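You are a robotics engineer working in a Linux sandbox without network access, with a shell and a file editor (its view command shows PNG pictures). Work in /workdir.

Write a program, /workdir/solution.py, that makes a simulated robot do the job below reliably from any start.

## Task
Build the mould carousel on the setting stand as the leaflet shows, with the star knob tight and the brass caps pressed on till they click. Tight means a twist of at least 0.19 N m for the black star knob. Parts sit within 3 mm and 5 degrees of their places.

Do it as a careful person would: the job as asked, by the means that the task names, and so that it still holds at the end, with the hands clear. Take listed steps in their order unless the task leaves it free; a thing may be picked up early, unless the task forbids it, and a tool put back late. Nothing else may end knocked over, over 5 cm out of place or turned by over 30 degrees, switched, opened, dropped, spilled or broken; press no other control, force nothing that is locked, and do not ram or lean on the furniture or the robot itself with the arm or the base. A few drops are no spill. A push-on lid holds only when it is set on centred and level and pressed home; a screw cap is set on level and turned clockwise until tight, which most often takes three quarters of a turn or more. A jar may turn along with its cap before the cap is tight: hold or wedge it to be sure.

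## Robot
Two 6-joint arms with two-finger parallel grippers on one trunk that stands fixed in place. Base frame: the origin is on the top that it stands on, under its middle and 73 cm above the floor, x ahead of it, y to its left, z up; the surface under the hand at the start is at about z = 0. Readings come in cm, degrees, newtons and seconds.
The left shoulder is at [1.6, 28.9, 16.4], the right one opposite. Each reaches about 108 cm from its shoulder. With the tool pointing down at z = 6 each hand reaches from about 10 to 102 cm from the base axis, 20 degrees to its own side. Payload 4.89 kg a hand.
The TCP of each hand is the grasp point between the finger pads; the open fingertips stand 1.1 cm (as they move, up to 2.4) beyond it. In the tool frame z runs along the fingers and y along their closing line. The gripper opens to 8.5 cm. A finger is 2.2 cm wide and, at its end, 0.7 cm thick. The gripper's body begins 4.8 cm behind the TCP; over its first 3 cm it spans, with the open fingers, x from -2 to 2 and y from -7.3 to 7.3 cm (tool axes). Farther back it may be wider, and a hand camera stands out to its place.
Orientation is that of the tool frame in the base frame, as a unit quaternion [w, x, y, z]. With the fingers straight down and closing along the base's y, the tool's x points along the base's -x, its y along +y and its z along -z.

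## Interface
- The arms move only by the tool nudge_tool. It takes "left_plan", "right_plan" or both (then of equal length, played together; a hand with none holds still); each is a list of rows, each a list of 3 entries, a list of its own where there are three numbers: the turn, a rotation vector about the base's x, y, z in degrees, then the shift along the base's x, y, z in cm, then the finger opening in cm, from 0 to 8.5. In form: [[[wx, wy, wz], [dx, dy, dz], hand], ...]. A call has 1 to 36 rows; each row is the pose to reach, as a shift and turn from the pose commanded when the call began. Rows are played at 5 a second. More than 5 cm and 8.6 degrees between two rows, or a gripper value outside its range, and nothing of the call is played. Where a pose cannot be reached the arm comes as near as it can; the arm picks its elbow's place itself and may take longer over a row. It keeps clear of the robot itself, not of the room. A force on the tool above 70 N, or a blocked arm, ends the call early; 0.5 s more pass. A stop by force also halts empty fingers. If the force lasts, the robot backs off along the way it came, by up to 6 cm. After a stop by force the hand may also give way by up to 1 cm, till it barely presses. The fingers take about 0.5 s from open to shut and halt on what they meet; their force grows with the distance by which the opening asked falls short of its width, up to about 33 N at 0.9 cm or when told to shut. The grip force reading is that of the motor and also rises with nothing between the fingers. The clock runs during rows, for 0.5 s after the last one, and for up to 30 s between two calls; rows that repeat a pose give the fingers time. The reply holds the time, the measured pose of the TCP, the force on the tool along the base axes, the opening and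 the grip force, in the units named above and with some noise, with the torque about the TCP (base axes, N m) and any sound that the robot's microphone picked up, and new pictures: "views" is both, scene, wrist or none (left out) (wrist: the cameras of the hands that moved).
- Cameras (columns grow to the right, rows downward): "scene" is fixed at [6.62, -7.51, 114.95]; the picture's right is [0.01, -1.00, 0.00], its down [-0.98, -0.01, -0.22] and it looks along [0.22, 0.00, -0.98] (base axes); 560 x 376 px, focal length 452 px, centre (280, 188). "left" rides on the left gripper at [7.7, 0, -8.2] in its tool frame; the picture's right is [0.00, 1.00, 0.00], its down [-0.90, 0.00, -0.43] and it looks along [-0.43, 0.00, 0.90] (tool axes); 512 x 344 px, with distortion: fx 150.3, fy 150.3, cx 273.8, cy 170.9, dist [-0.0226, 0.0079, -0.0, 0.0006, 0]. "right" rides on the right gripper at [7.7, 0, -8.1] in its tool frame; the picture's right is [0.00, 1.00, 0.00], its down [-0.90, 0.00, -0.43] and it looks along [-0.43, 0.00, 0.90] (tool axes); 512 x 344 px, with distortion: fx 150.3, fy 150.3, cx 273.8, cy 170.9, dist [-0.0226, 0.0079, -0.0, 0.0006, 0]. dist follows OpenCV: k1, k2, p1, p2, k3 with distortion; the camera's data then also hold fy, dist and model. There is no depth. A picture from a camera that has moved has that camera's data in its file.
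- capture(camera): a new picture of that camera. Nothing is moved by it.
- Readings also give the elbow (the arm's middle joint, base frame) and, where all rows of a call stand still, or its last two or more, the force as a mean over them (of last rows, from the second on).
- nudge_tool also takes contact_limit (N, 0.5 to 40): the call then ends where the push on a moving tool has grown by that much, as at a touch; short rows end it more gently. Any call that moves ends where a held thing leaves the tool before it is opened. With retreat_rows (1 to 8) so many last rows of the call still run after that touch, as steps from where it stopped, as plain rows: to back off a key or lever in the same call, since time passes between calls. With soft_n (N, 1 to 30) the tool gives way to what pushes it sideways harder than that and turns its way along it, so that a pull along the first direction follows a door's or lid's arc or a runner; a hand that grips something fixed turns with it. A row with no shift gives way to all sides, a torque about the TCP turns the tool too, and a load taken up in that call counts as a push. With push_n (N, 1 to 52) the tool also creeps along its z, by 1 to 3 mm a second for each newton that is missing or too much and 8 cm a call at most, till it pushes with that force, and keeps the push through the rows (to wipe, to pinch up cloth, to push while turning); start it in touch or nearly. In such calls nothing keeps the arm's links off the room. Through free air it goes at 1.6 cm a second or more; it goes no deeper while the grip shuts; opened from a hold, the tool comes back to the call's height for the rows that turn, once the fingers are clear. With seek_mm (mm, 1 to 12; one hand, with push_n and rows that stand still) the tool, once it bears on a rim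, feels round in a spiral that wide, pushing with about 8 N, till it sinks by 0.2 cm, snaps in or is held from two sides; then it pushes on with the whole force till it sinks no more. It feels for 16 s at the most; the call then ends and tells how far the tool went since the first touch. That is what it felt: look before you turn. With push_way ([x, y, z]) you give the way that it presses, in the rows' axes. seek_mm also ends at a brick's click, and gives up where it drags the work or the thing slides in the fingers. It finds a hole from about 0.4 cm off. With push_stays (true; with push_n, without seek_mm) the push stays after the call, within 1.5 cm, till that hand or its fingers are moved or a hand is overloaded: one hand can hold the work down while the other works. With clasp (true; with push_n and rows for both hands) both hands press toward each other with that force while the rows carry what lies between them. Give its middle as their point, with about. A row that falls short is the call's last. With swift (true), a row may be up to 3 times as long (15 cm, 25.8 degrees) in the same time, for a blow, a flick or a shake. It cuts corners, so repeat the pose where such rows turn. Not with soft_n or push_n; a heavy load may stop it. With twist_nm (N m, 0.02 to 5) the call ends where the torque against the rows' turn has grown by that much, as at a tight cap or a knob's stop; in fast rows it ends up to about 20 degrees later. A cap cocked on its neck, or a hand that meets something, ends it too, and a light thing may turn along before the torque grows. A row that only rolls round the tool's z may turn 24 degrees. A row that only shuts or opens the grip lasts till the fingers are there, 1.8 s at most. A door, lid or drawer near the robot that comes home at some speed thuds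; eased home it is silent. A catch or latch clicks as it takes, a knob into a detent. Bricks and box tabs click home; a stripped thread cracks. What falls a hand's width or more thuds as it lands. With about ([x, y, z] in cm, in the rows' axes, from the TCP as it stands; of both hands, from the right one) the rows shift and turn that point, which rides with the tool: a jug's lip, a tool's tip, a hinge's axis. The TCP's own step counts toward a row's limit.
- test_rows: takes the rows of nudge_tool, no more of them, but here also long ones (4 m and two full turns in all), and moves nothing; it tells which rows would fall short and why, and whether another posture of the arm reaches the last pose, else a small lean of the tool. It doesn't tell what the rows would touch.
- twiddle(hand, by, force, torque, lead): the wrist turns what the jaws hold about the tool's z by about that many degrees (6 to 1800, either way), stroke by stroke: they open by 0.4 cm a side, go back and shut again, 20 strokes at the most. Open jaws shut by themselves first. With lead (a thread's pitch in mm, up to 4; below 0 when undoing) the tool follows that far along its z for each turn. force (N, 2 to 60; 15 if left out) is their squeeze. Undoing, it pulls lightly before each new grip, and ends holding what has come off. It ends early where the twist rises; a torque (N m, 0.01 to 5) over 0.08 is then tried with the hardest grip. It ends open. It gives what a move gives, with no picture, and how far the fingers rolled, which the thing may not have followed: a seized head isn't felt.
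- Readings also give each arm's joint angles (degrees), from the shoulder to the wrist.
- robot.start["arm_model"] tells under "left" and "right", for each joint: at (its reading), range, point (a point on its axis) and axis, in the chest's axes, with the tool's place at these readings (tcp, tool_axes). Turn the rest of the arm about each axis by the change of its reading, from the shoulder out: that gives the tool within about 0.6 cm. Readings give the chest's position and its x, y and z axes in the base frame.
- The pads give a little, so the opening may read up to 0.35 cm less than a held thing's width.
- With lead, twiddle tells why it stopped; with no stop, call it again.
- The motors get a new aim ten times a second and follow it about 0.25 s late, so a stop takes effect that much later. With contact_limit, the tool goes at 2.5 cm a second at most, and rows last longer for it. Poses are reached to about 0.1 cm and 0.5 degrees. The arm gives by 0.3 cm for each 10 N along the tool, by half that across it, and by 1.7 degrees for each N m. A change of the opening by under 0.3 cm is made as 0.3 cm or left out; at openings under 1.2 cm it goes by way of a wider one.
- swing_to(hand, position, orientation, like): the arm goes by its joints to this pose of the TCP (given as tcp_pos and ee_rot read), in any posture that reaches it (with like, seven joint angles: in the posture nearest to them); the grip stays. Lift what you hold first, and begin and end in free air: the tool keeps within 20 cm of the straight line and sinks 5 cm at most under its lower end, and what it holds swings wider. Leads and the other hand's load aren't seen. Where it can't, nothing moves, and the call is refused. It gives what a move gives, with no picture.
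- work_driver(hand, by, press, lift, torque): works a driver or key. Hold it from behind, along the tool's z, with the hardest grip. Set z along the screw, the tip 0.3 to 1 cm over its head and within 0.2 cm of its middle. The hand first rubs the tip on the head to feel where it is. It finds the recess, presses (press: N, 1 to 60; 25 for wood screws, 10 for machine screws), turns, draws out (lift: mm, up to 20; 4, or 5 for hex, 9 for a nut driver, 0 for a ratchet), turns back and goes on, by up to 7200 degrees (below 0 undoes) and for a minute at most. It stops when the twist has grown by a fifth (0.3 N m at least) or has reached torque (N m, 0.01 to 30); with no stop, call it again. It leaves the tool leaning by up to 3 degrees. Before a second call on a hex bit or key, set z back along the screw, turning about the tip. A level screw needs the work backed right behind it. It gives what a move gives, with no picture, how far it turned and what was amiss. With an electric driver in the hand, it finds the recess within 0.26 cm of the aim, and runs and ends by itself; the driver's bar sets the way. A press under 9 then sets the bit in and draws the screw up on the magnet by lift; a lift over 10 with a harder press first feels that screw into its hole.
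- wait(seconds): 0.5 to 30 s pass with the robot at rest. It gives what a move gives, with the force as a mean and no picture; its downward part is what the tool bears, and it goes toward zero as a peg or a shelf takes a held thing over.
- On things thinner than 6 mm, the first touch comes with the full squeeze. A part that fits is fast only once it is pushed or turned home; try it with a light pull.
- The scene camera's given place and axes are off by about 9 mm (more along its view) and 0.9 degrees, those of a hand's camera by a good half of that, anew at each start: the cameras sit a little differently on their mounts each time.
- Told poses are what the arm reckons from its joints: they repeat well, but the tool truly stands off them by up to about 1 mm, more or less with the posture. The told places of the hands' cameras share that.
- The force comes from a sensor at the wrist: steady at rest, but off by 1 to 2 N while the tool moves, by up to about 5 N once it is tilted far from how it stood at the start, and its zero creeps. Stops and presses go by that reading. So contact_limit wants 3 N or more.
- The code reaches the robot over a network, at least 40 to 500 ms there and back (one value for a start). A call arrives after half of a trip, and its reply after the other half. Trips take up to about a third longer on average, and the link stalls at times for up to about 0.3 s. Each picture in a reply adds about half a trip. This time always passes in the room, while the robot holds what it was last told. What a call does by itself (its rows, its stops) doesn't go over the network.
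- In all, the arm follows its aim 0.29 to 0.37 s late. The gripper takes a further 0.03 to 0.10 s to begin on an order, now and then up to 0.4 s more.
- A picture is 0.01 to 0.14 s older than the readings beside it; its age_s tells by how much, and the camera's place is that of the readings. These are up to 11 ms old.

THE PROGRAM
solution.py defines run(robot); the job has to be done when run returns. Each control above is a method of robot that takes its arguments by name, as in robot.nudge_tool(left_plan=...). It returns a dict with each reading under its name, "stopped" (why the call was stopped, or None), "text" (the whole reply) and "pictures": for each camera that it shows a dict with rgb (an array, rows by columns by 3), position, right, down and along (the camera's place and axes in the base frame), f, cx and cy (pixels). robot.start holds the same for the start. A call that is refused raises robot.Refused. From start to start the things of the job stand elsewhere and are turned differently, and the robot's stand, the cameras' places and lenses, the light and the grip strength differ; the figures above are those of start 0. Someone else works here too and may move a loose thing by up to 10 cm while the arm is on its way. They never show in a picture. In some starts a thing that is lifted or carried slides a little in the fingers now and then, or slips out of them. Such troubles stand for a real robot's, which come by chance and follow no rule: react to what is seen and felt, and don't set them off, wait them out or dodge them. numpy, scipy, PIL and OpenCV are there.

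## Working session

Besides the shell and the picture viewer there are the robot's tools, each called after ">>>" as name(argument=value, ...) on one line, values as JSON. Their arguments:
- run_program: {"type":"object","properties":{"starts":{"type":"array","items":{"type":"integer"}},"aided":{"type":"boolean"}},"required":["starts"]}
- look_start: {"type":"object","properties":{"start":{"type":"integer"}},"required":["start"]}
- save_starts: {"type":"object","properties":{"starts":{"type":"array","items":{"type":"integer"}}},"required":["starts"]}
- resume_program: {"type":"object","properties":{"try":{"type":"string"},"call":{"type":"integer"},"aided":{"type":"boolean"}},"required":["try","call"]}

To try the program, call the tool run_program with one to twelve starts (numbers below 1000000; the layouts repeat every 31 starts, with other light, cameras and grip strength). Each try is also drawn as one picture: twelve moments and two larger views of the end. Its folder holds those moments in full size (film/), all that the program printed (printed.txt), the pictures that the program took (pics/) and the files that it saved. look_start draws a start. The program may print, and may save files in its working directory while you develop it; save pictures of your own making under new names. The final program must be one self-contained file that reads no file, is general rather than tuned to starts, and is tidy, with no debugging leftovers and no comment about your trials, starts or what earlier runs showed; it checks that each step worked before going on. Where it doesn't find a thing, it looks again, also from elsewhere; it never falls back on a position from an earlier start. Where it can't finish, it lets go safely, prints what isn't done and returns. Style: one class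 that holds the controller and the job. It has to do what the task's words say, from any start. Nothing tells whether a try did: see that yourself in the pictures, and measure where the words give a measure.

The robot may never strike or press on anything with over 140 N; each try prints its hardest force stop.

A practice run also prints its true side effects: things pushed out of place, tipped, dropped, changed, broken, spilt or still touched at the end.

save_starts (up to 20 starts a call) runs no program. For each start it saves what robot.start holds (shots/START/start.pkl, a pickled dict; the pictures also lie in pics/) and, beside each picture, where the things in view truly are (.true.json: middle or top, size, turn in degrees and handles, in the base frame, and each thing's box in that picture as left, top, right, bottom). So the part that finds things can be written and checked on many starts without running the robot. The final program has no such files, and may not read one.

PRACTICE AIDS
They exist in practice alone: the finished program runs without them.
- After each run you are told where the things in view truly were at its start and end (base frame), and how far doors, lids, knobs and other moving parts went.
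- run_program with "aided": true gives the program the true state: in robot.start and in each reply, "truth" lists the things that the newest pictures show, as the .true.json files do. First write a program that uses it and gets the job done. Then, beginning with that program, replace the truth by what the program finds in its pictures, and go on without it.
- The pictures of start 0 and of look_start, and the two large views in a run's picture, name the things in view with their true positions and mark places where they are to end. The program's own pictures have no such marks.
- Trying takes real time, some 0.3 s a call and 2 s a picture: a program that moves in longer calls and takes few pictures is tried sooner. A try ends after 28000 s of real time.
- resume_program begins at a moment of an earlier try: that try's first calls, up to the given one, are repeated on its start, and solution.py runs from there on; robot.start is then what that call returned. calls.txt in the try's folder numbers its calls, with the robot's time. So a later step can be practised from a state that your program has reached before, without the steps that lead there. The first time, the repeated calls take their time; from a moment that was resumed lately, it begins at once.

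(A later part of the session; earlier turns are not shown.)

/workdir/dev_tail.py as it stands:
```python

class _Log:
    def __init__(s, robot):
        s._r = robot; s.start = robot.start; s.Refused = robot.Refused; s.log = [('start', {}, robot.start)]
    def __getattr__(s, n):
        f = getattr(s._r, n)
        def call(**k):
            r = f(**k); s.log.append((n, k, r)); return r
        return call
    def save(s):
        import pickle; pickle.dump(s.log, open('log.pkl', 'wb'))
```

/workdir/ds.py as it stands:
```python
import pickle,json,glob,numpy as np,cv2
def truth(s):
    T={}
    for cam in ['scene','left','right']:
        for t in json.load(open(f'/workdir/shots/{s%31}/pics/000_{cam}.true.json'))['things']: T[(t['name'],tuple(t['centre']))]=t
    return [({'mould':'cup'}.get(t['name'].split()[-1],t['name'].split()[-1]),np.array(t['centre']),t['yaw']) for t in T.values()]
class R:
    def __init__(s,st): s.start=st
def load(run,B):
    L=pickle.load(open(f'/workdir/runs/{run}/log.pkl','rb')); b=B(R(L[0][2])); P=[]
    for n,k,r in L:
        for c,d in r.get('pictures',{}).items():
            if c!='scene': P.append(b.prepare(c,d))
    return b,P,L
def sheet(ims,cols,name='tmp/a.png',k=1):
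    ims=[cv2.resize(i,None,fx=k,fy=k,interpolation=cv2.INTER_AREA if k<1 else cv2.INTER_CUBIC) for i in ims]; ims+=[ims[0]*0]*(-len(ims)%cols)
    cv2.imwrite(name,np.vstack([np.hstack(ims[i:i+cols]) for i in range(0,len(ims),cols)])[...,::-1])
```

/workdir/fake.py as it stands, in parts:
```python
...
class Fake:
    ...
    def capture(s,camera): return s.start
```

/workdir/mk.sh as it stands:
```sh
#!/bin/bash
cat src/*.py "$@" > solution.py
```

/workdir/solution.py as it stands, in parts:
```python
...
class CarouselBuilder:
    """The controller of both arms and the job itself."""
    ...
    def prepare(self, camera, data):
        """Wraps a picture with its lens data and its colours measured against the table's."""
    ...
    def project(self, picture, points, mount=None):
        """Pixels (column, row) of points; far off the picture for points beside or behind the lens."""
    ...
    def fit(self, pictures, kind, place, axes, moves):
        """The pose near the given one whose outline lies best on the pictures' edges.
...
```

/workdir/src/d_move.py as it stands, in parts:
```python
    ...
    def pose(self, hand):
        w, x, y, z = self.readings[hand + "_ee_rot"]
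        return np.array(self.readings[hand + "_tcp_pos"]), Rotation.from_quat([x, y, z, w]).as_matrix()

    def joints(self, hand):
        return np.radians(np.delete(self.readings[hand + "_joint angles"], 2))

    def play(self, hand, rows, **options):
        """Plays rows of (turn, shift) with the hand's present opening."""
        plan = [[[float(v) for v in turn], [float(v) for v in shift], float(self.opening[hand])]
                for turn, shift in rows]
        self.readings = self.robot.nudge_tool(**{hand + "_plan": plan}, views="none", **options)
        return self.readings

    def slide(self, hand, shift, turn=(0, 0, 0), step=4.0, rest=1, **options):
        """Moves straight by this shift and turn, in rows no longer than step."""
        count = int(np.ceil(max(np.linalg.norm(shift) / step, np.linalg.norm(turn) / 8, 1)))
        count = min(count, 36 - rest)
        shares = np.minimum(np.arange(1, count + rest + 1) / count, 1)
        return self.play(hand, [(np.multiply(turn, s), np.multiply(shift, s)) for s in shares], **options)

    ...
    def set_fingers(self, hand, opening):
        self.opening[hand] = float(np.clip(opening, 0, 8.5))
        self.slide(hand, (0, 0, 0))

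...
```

View /workdir/tmp/a.png

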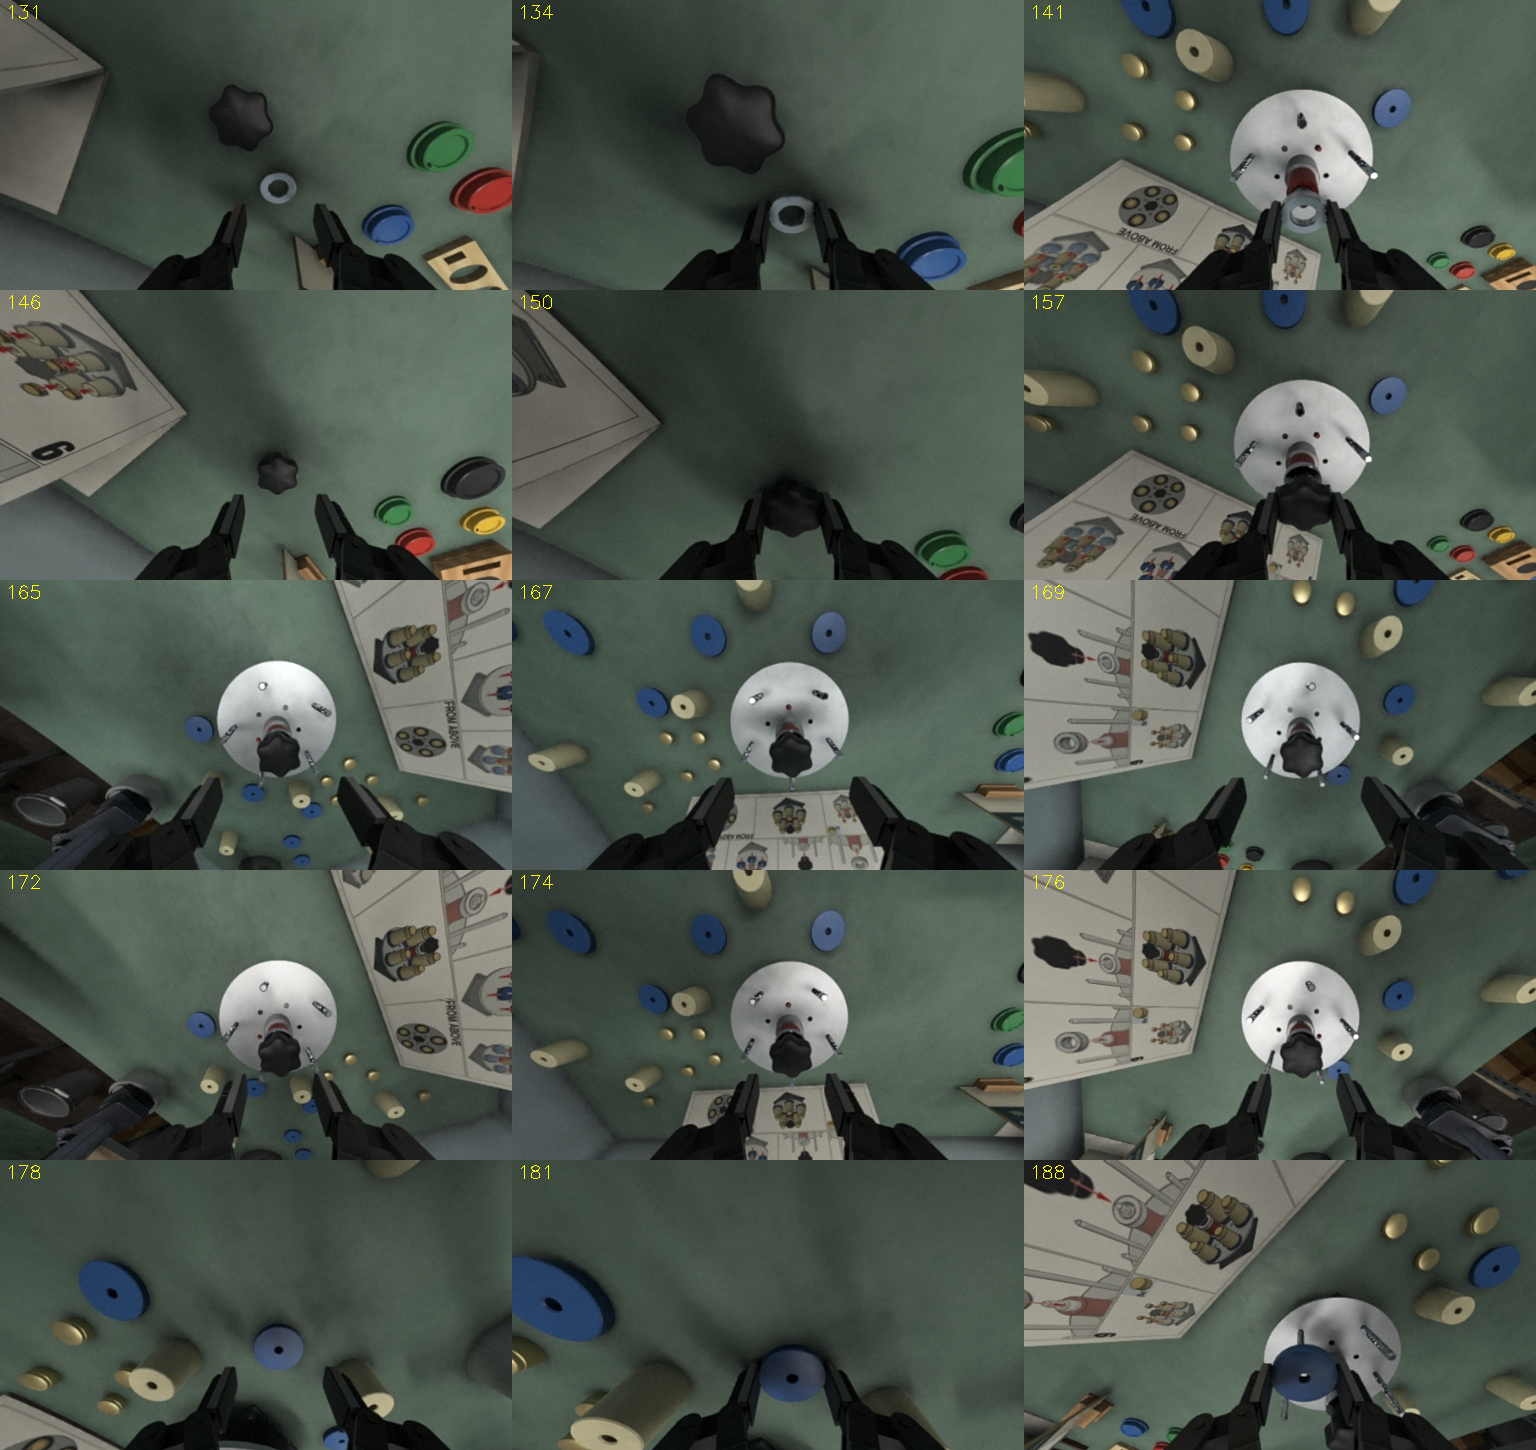

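```bash
cd /workdir && cat > dv.py <<'E'
# helpers: builder with state from a run, pictures by call number
from ds import *
import solution as S
from types import SimpleNamespace as NS
np.set_printoptions(precision=2,suppress=True,linewidth=200)
def calls(run): return [x for x in pickle.load(open(f'runs/{run}/log.pkl','rb')) if x[0] not in('note','step')]
def builder(run,i):
    L=calls(run); b=S.CarouselBuilder(R(L[0][2])); vars(b).update(pickle.load(open(f'runs/{run}/state{i}.pkl','rb'))); return b,L
def pic(b,L,i):
    j=i
    while L[j][0]=='capture': j-=1
    b.readings=L[j][2]; (c,d),=L[i][2]['pictures'].items(); return b.prepare(c,d)
def crop(b,p,point,s,size=260,gamma=.7,pts=()):
    c=b.project(p,np.array(point,float)); M=np.array([[2*s/size,0,c[0]-s],[0,2*s/size,c[1]-s]])
    im=cv2.warpAffine((255*(p.rgb/255.)**gamma).astype(np.uint8),M,(size,size),flags=cv2.INTER_CUBIC|cv2.WARP_INVERSE_MAP)
    for u in pts: cv2.circle(im,tuple(((u-c+s)*size/2/s).astype(int).tolist()),1,(255,0,255))
    return im
E
python - <<'E'
from dv import *
b,L=builder('007_start0',6)
for idx in ([165,167,169],[172,174,176]):
    P=[pic(b,L,i) for i in idx]; pl=b.spindle[P[0].camera]+[0,0,13]
    pl,ax=b.fit(P,'knob',pl,np.eye(3),[[.3,0,0,0,0,0],[0,.3,0,0,0,0],[0,0,1.2,0,0,0],[0,0,0,0,0,30]]); print(pl-b.spindle[P[0].camera],np.degrees(np.arctan2(ax[1,0],ax[0,0])))
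ims=[]
for i in (121,126,131,141,146,157,178,194,213,230):
    if L[i][0]!='capture': continue
    p=pic(b,L,i); q=b.spindle[p.camera]
    if b.project(p,q+[0,0,12])[1]>0: ims.append(crop(b,p,q+[0,0,12.5],50,380,pts=b.project(p,q+np.arange(11,15.1,1)[:,None]*S.UP)))
for i in (53,):
    pass
L6=calls('006_start0'); p=pic(b,L6,69); q=b.spindle[p.camera]; ims.append(crop(b,p,q+[0,0,12.5],50,380,pts=b.project(p,q+np.arange(11,15.1,1)[:,None]*S.UP)))
L4=calls('004_start0')
for i in [i for i,x in enumerate(L4) if x[0]=='capture'][9:12]:
    p=pic(b,L4,i); q=b.spindle[p.camera]; ims.append(crop(b,p,q+[0,0,12.5],50,380,pts=b.project(p,q+np.arange(11,15.1,1)[:,None]*S.UP)))
sheet(ims,4)
E
```

```text
[ 0.09 -0.01 12.46] 5.807604938271602
[ 0.04 -0.02 12.53] 5.622413168724277
```

View /workdir/tmp/a.png

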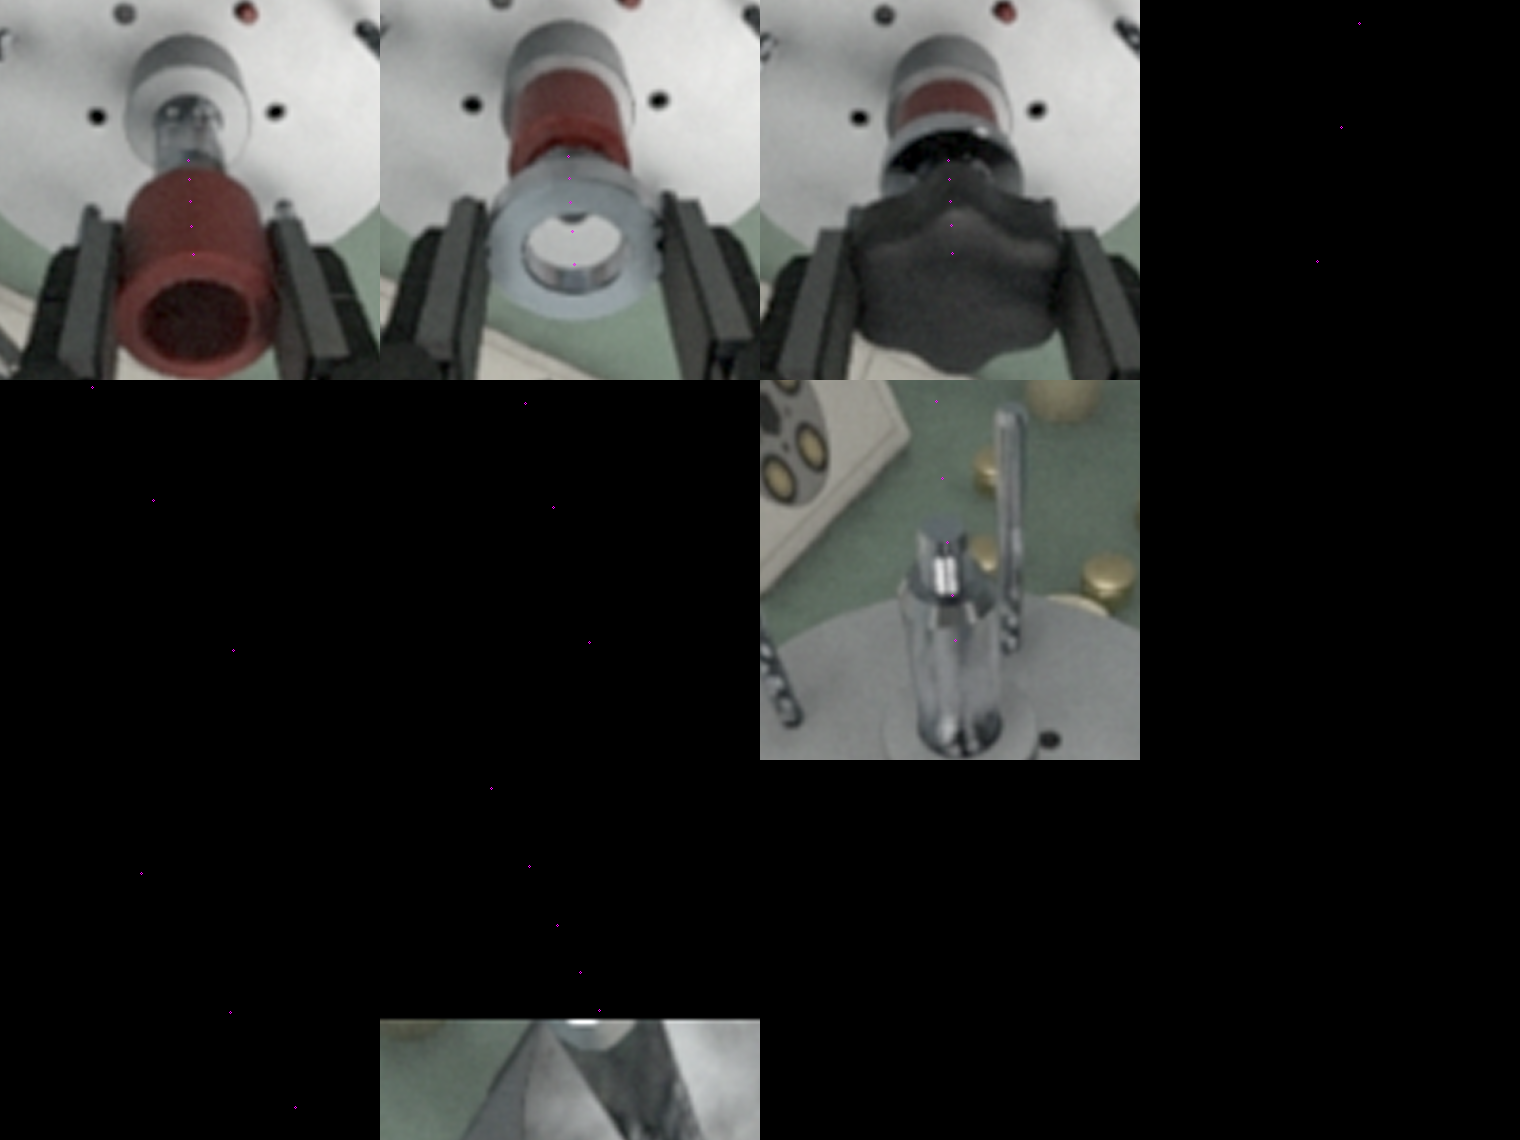

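```bash
cd /workdir && cat > x1.py <<'E'

def run(robot):
    import os
    print(os.path.exists('/workdir/runs/007_start0/state4.pkl'))
    robot = _Log(robot); b = CarouselBuilder(robot); h='right'; b.opening[h]=2.75
    def say(t):
        r=b.readings; print(t, np.round(b.pose(h)[0]-[35.6,-1.04,3.58],2), r[h+'_ft_force'], r[h+'_torque'], r[h+'_gripper_width'], round(np.degrees(b.joints(h)[5])), (r['stopped'] or '')[28:90], r.get('heard',''))
    try:
        say('start')
        for i in range(7):
            b.slide(h,(0,0,-.12),rest=2); say('step')
            if b.readings[h+'_ft_force'][2]>6: break
        b.play(h,[((0,0,0),(0,0,0))]*3,push_n=6,seek_mm=4); say('seek')
        for k in range(8):
            room=165-np.degrees(b.joints(h)[5]); n=int(room//60)*3
            for part in np.array_split(np.arange(n),2):
                if len(part)==0: continue
                b.play(h,[((0,0,-20*(i+1)),(0,0,0)) for i in range(len(part))],push_n=5,twist_nm=.3); say('turn %d'%(20*len(part)))
                if b.readings['stopped']: break
            if b.readings['stopped']: break
            b.set_fingers(h,5.6); n=int((np.degrees(b.joints(h)[5])+165)//60)*3
            b.play(h,[((0,0,20*(i+1)),(0,0,0)) for i in range(n)]); b.set_fingers(h,2.75); say('regrip')
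        b.readings=robot.wait(seconds=1); say('wait')
        for i in range(3):
            b.slide(h,(0,0,0),(0,0,-2),rest=2); say('more')
    finally: robot.save()
E
./mk.sh x1.py dev_tail.py
```

```text
(no output)
```

>>> resume_program(try="007_start0", call=156)

```text
start 0: the program ran to its end; ended at 439 s after 46 calls; force stops 0; side effects: cr knob is still touched; picture: runs/008_start0/film.png
truly, at the start (base frame, cm): bronze thrust collar middle [49.4, 27.7, 0.5], turned 98.0 degrees; carousel plate middle [32.2, 20.5, 3.5], turned 180.0 degrees; red spacer sleeve middle [29.0, 7.4, 1.5], turned -177.0 degrees; clamp washer middle [50.1, 34.3, 0.4], turned -83.0 degrees; blue seat ring middle [22.1, 5.1, 0.5], turned 139.0 degrees; nylon cup mould middle [37.0, -10.2, 2.3], turned 57.0 degrees; blue seat ring middle [32.0, -25.7, 0.5], turned 166.0 degrees; nylon cup mould middle [48.5, -32.9, 2.3], turned 108.0 degrees; blue seat ring middle [22.0, -34.2, 0.5], turned -157.0 degrees; nylon cup mould middle [24.7, -3.3, 2.3], turned 98.0 degrees; blue seat ring middle [20.5, -44.1, 0.5], turned 29.0 degrees; nylon cup mould middle [8.0, -23.2, 2.3], turned -51.0 degrees; blue seat ring middle [22.3, -13.3, 0.5], turned -69.0 degrees; nylon cup mould middle [42.0, -46.8, 2.3], turned -167.0 degrees; brass mould cap middle [38.7, -18.8, 0.7], turned 174.0 degrees; brass mould cap middle [57.1, -36.5, 0.7], turned -55.0 degrees
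truly, at the end (base frame, cm): bronze thrust collar middle [35.7, -1.0, 4.5], turned 88.0 degrees; carousel plate middle [35.7, -1.0, 8.5], turned -159.0 degrees; red spacer sleeve middle [35.7, -1.0, 10.1], turned -98.0 degrees; clamp washer middle [35.7, -1.0, 12.0], turned -90.0 degrees; blue seat ring middle [22.1, 5.1, 0.5], turned 139.0 degrees; nylon cup mould middle [32.2, -17.7, 2.3], turned 37.0 degrees; blue seat ring middle [32.0, -25.7, 0.5], turned 166.0 degrees; nylon cup mould middle [48.5, -32.9, 2.3], turned 108.0 degrees; blue seat ring middle [22.0, -34.2, 0.5], turned -157.0 degrees; nylon cup mould middle [16.9, -5.7, 2.3], turned 178.0 degrees; blue seat ring middle [20.5, -44.1, 0.5], turned 29.0 degrees; nylon cup mould middle [8.0, -23.2, 2.3], turned -51.0 degrees; blue seat ring middle [22.3, -13.3, 0.5], turned -69.0 degrees; nylon cup mould middle [42.0, -46.8, 2.3], turned -167.0 degrees; brass mould cap middle [38.7, -18.8, 0.7], turned 174.0 degrees; brass mould cap middle [57.1, -36.5, 0.7], turned -55.0 degrees
 [-1.5, -1.1, -1.6] [-0.12, -0.07, 0.0] 4.29 3  
step [-0.02 -0.02 13.73] [-0.9, 0.0, 0.4] [-0.05, -0.05, 0.0] 4.29 3  
step [-0.02 -0.02 13.73] [-1.5, -0.4, 5.3] [-0.09, -0.02, 0.0] 4.29 3  
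step [-0.02 -0.02 13.73] [-1.9, -1.2, 7.3] [-0.06, 0.0, 0.01] 4.29 3  
seek [-0.03 -0.02 13.73] [-0.5, 1.2, -0.5] [0.01, -0.15, 0.01] 4.29 3 ): it sank and bears again, or is held from two sides; the com 
turn 60 [-0.02  0.11 13.73] [-0.6, 3.0, 5.5] [0.01, 0.05, 0.03] 4.29 63  
turn 60 [ 0.08  0.17 13.69] [5.6, 8.6, 2.0] [-0.13, 0.15, 0.07] 4.29 123  
regrip [1.000e-02 7.000e-02 1.357e+01] [0.3, 2.8, 0.2] [0.06, -0.13, -0.02] 4.32 -118  
turn 120 [ 0.17  0.1  13.53] [5.5, 6.5, 5.2] [-0.12, 0.08, 0.04] 4.32 2  
turn 120 [ 0.09 -0.02 13.49] [0.4, -0.6, 8.2] [-0.01, 0.07, 0.05] 4.32 123  
regrip [ 0.02  0.09 13.27] [1.0, 3.2, 1.1] [0.04, -0.07, -0.01] 4.29 -118  
turn 120 [ 0.14  0.09 13.23] [5.1, 4.3, 2.3] [-0.27, -0.17, 0.04] 4.29 2  
turn 120 [ 0.13 -0.02 13.2 ] [1.7, 0.4, 5.4] [-0.08, 0.11, 0.04] 4.29 123  
regrip [ 0.03  0.07 12.99] [1.3, 2.7, 0.5] [0.07, 0.0, -0.02] 4.29 -118  
turn 120 [ 0.14  0.08 12.94] [4.8, 2.0, 5.6] [0.03, 0.0, 0.06] 4.29 2  
turn 120 [ 0.11 -0.03 12.91] [0.1, -1.0, 7.2] [0.07, -0.05, 0.03] 4.29 123  
regrip [ 0.04  0.06 12.7 ] [1.3, 2.4, 0.2] [0.16, -0.06, -0.02] 4.29 -118  
turn 120 [ 0.14  0.09 12.64] [6.7, 6.0, 4.0] [-0.25, 0.11, 0.05] 4.29 2  
turn 120 [ 0.11 -0.02 12.58] [0.3, -0.5, 6.2] [-0.03, 0.01, 0.03] 4.29 123  
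regrip [ 0.04  0.05 12.38] [1.7, 4.3, 0.4] [-0.04, -0.01, -0.01] 4.29 -118  
turn 120 [ 0.16  0.08 12.33] [4.8, 4.1, 3.3] [-0.01, -0.12, 0.02] 4.29 3  
turn 120 [ 0.1  -0.02 12.26] [-0.1, -0.6, 6.1] [-0.12, 0.06, 0.03] 4.29 123  
regrip [ 0.02  0.08 12.07] [0.3, 4.3, -0.3] [-0.06, -0.02, -0.03] 4.29 -118  
turn 120 [ 0.16  0.11 12.  ] [3.8, 0.9, 7.1] [0.01, 0.11, 0.03] 4.29 2  
turn 120 [ 0.1  -0.03 11.98] [1.1, 0.1, 3.8] [-0.05, 0.08, 0.04] 4.29 123  
regrip [ 0.03  0.06 11.78] [0.9, 3.4, 0.3] [0.04, -0.06, 0.0] 4.29 -118  
turn 120 [ 0.17  0.09 11.74] [2.7, 1.7, 7.4] [-0.06, -0.01, 0.04] 4.29 3  
turn 120 [-0.03  0.09 11.65] [-9.7, 1.9, -0.3] [0.09, -0.22, -0.2] 4.64 51 ): the torque grew by the amount asked; the commanded pose is  
wait [-0.03  0.09 11.64] [-9.3, 1.7, -0.4] [0.13, -0.13, -0.15] 4.64 50  
more [-0.03  0.09 11.64] [-7.2, -0.3, -0.3] [0.26, -0.07, 0.23] 4.64 52  
more [-0.03  0.09 11.64] [-6.9, 3.9, -0.6] [0.15, -0.04, 0.26] 4.64 54  
more [-0.02  0.1  11.64] [-7.7, 3.0, -0.6] [0.29, -0.15, 0.3] 4.64 56
```

```bash
cd /workdir && head -1 runs/008_start0/printed.txt; tail -8 runs/008_start0/calls.txt | cut -c1-150; cat > x1.py <<'E'

def run(robot):
    robot = _Log(robot); b = CarouselBuilder(robot); h='right'; b.opening[h]=2.75
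    out=[]
    try:
        for i in range(30):
            b.slide(h,(0,0,0),(0,0,-3),rest=2); r=b.readings
            out.append(f"{np.degrees(b.joints(h)[5]):.0f}:{r[h+'_torque'][2]}/{r[h+'_gripper_width']}{r.get('heard','')}")
        print(' '.join(out))
    finally: robot.save()
E
./mk.sh x1.py dev_tail.py
```

```text
True
195 427.9 s nudge_tool
196 429.3 s nudge_tool
197 431.3 s nudge_tool
198 432.8 s nudge_tool
199 434.4 s wait
200 435.8 s nudge_tool
201 437.2 s nudge_tool
202 438.6 s nudge_tool
```

```bash
cd /workdir && cat > x1.py <<'E'

def run(robot):
    robot = _Log(robot); b = CarouselBuilder(robot); h='right'; b.opening[h]=2.75
    out=[]
    try:
        for i in range(22):
            b.slide(h,(0,0,0),(0,0,-3),rest=2); r=b.readings
            out.append(f"{np.degrees(b.joints(h)[5]):.0f}:{r[h+'_torque'][2]}/{r[h+'_gripper_width']}{r.get('heard','')}")
        print(' '.join(out)); print([ (t['name'],{k:v for k,v in t.items() if k not in('box','name')}) for t in robot.capture(camera='right').get('truth',[]) if 'knob' in t['name']])
    finally: robot.save()
E
./mk.sh x1.py dev_tail.py
```

```text
(no output)
```

>>> resume_program(try="008_start0", call=197, aided=true)

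```text
start 0: the program ran to its end; ended at 462 s after 23 calls; force stops 0; side effects: cr knob is still touched; picture: runs/009_start0/film.png
truly, at the start (base frame, cm): bronze thrust collar middle [49.4, 27.7, 0.5], turned 98.0 degrees; carousel plate middle [32.2, 20.5, 3.5], turned 180.0 degrees; red spacer sleeve middle [29.0, 7.4, 1.5], turned -177.0 degrees; clamp washer middle [50.1, 34.3, 0.4], turned -83.0 degrees; blue seat ring middle [22.1, 5.1, 0.5], turned 139.0 degrees; nylon cup mould middle [37.0, -10.2, 2.3], turned 57.0 degrees; blue seat ring middle [32.0, -25.7, 0.5], turned 166.0 degrees; nylon cup mould middle [48.5, -32.9, 2.3], turned 108.0 degrees; blue seat ring middle [22.0, -34.2, 0.5], turned -157.0 degrees; nylon cup mould middle [24.7, -3.3, 2.3], turned 98.0 degrees; blue seat ring middle [20.5, -44.1, 0.5], turned 29.0 degrees; nylon cup mould middle [8.0, -23.2, 2.3], turned -51.0 degrees; blue seat ring middle [22.3, -13.3, 0.5], turned -69.0 degrees; nylon cup mould middle [42.0, -46.8, 2.3], turned -167.0 degrees; brass mould cap middle [38.7, -18.8, 0.7], turned 174.0 degrees; brass mould cap middle [57.1, -36.5, 0.7], turned -55.0 degrees
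truly, at the end (base frame, cm): carousel plate middle [35.7, -1.0, 8.5], turned -159.0 degrees; red spacer sleeve middle [35.7, -1.0, 10.1], turned -98.0 degrees; clamp washer middle [35.7, -1.0, 12.0], turned -90.0 degrees; blue seat ring middle [22.1, 5.1, 0.5], turned 139.0 degrees; nylon cup mould middle [32.2, -17.7, 2.3], turned 37.0 degrees; blue seat ring middle [32.0, -25.7, 0.5], turned 166.0 degrees; nylon cup mould middle [48.5, -32.9, 2.3], turned 108.0 degrees; blue seat ring middle [22.0, -34.2, 0.5], turned -157.0 degrees; nylon cup mould middle [16.9, -5.7, 2.3], turned 178.0 degrees; blue seat ring middle [20.5, -44.1, 0.5], turned 29.0 degrees; nylon cup mould middle [8.0, -23.2, 2.3], turned -51.0 degrees; blue seat ring middle [22.3, -13.3, 0.5], turned -69.0 degrees; nylon cup mould middle [42.0, -46.8, 2.3], turned -167.0 degrees; brass mould cap middle [38.7, -18.8, 0.7], turned 174.0 degrees; brass mould cap middle [57.1, -36.5, 0.7], turned -55.0 degrees; brass mould cap middle [47.8, -23.7, 0.7], turned -122.0 degrees
6:0.02/4.29 9:0.04/4.29 12:0.05/4.29 15:0.04/4.29 17:0.02/4.29 21:0.03/4.29 23:0.03/4.29 27:0.03/4.29 29:0.13/4.29 32:0.17/4.29 35:0.21/4.29 38:0.25/4.29 41:0.29/4.29 44:0.32/4.29 47:0.34/4.29 50:0.35/4.29 52:1.06/4.32 54:1.51/4.35 58:1.36/4.48 60:1.31/4.51 64:1.24/4.59 66:1.2/4.64
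[]
```

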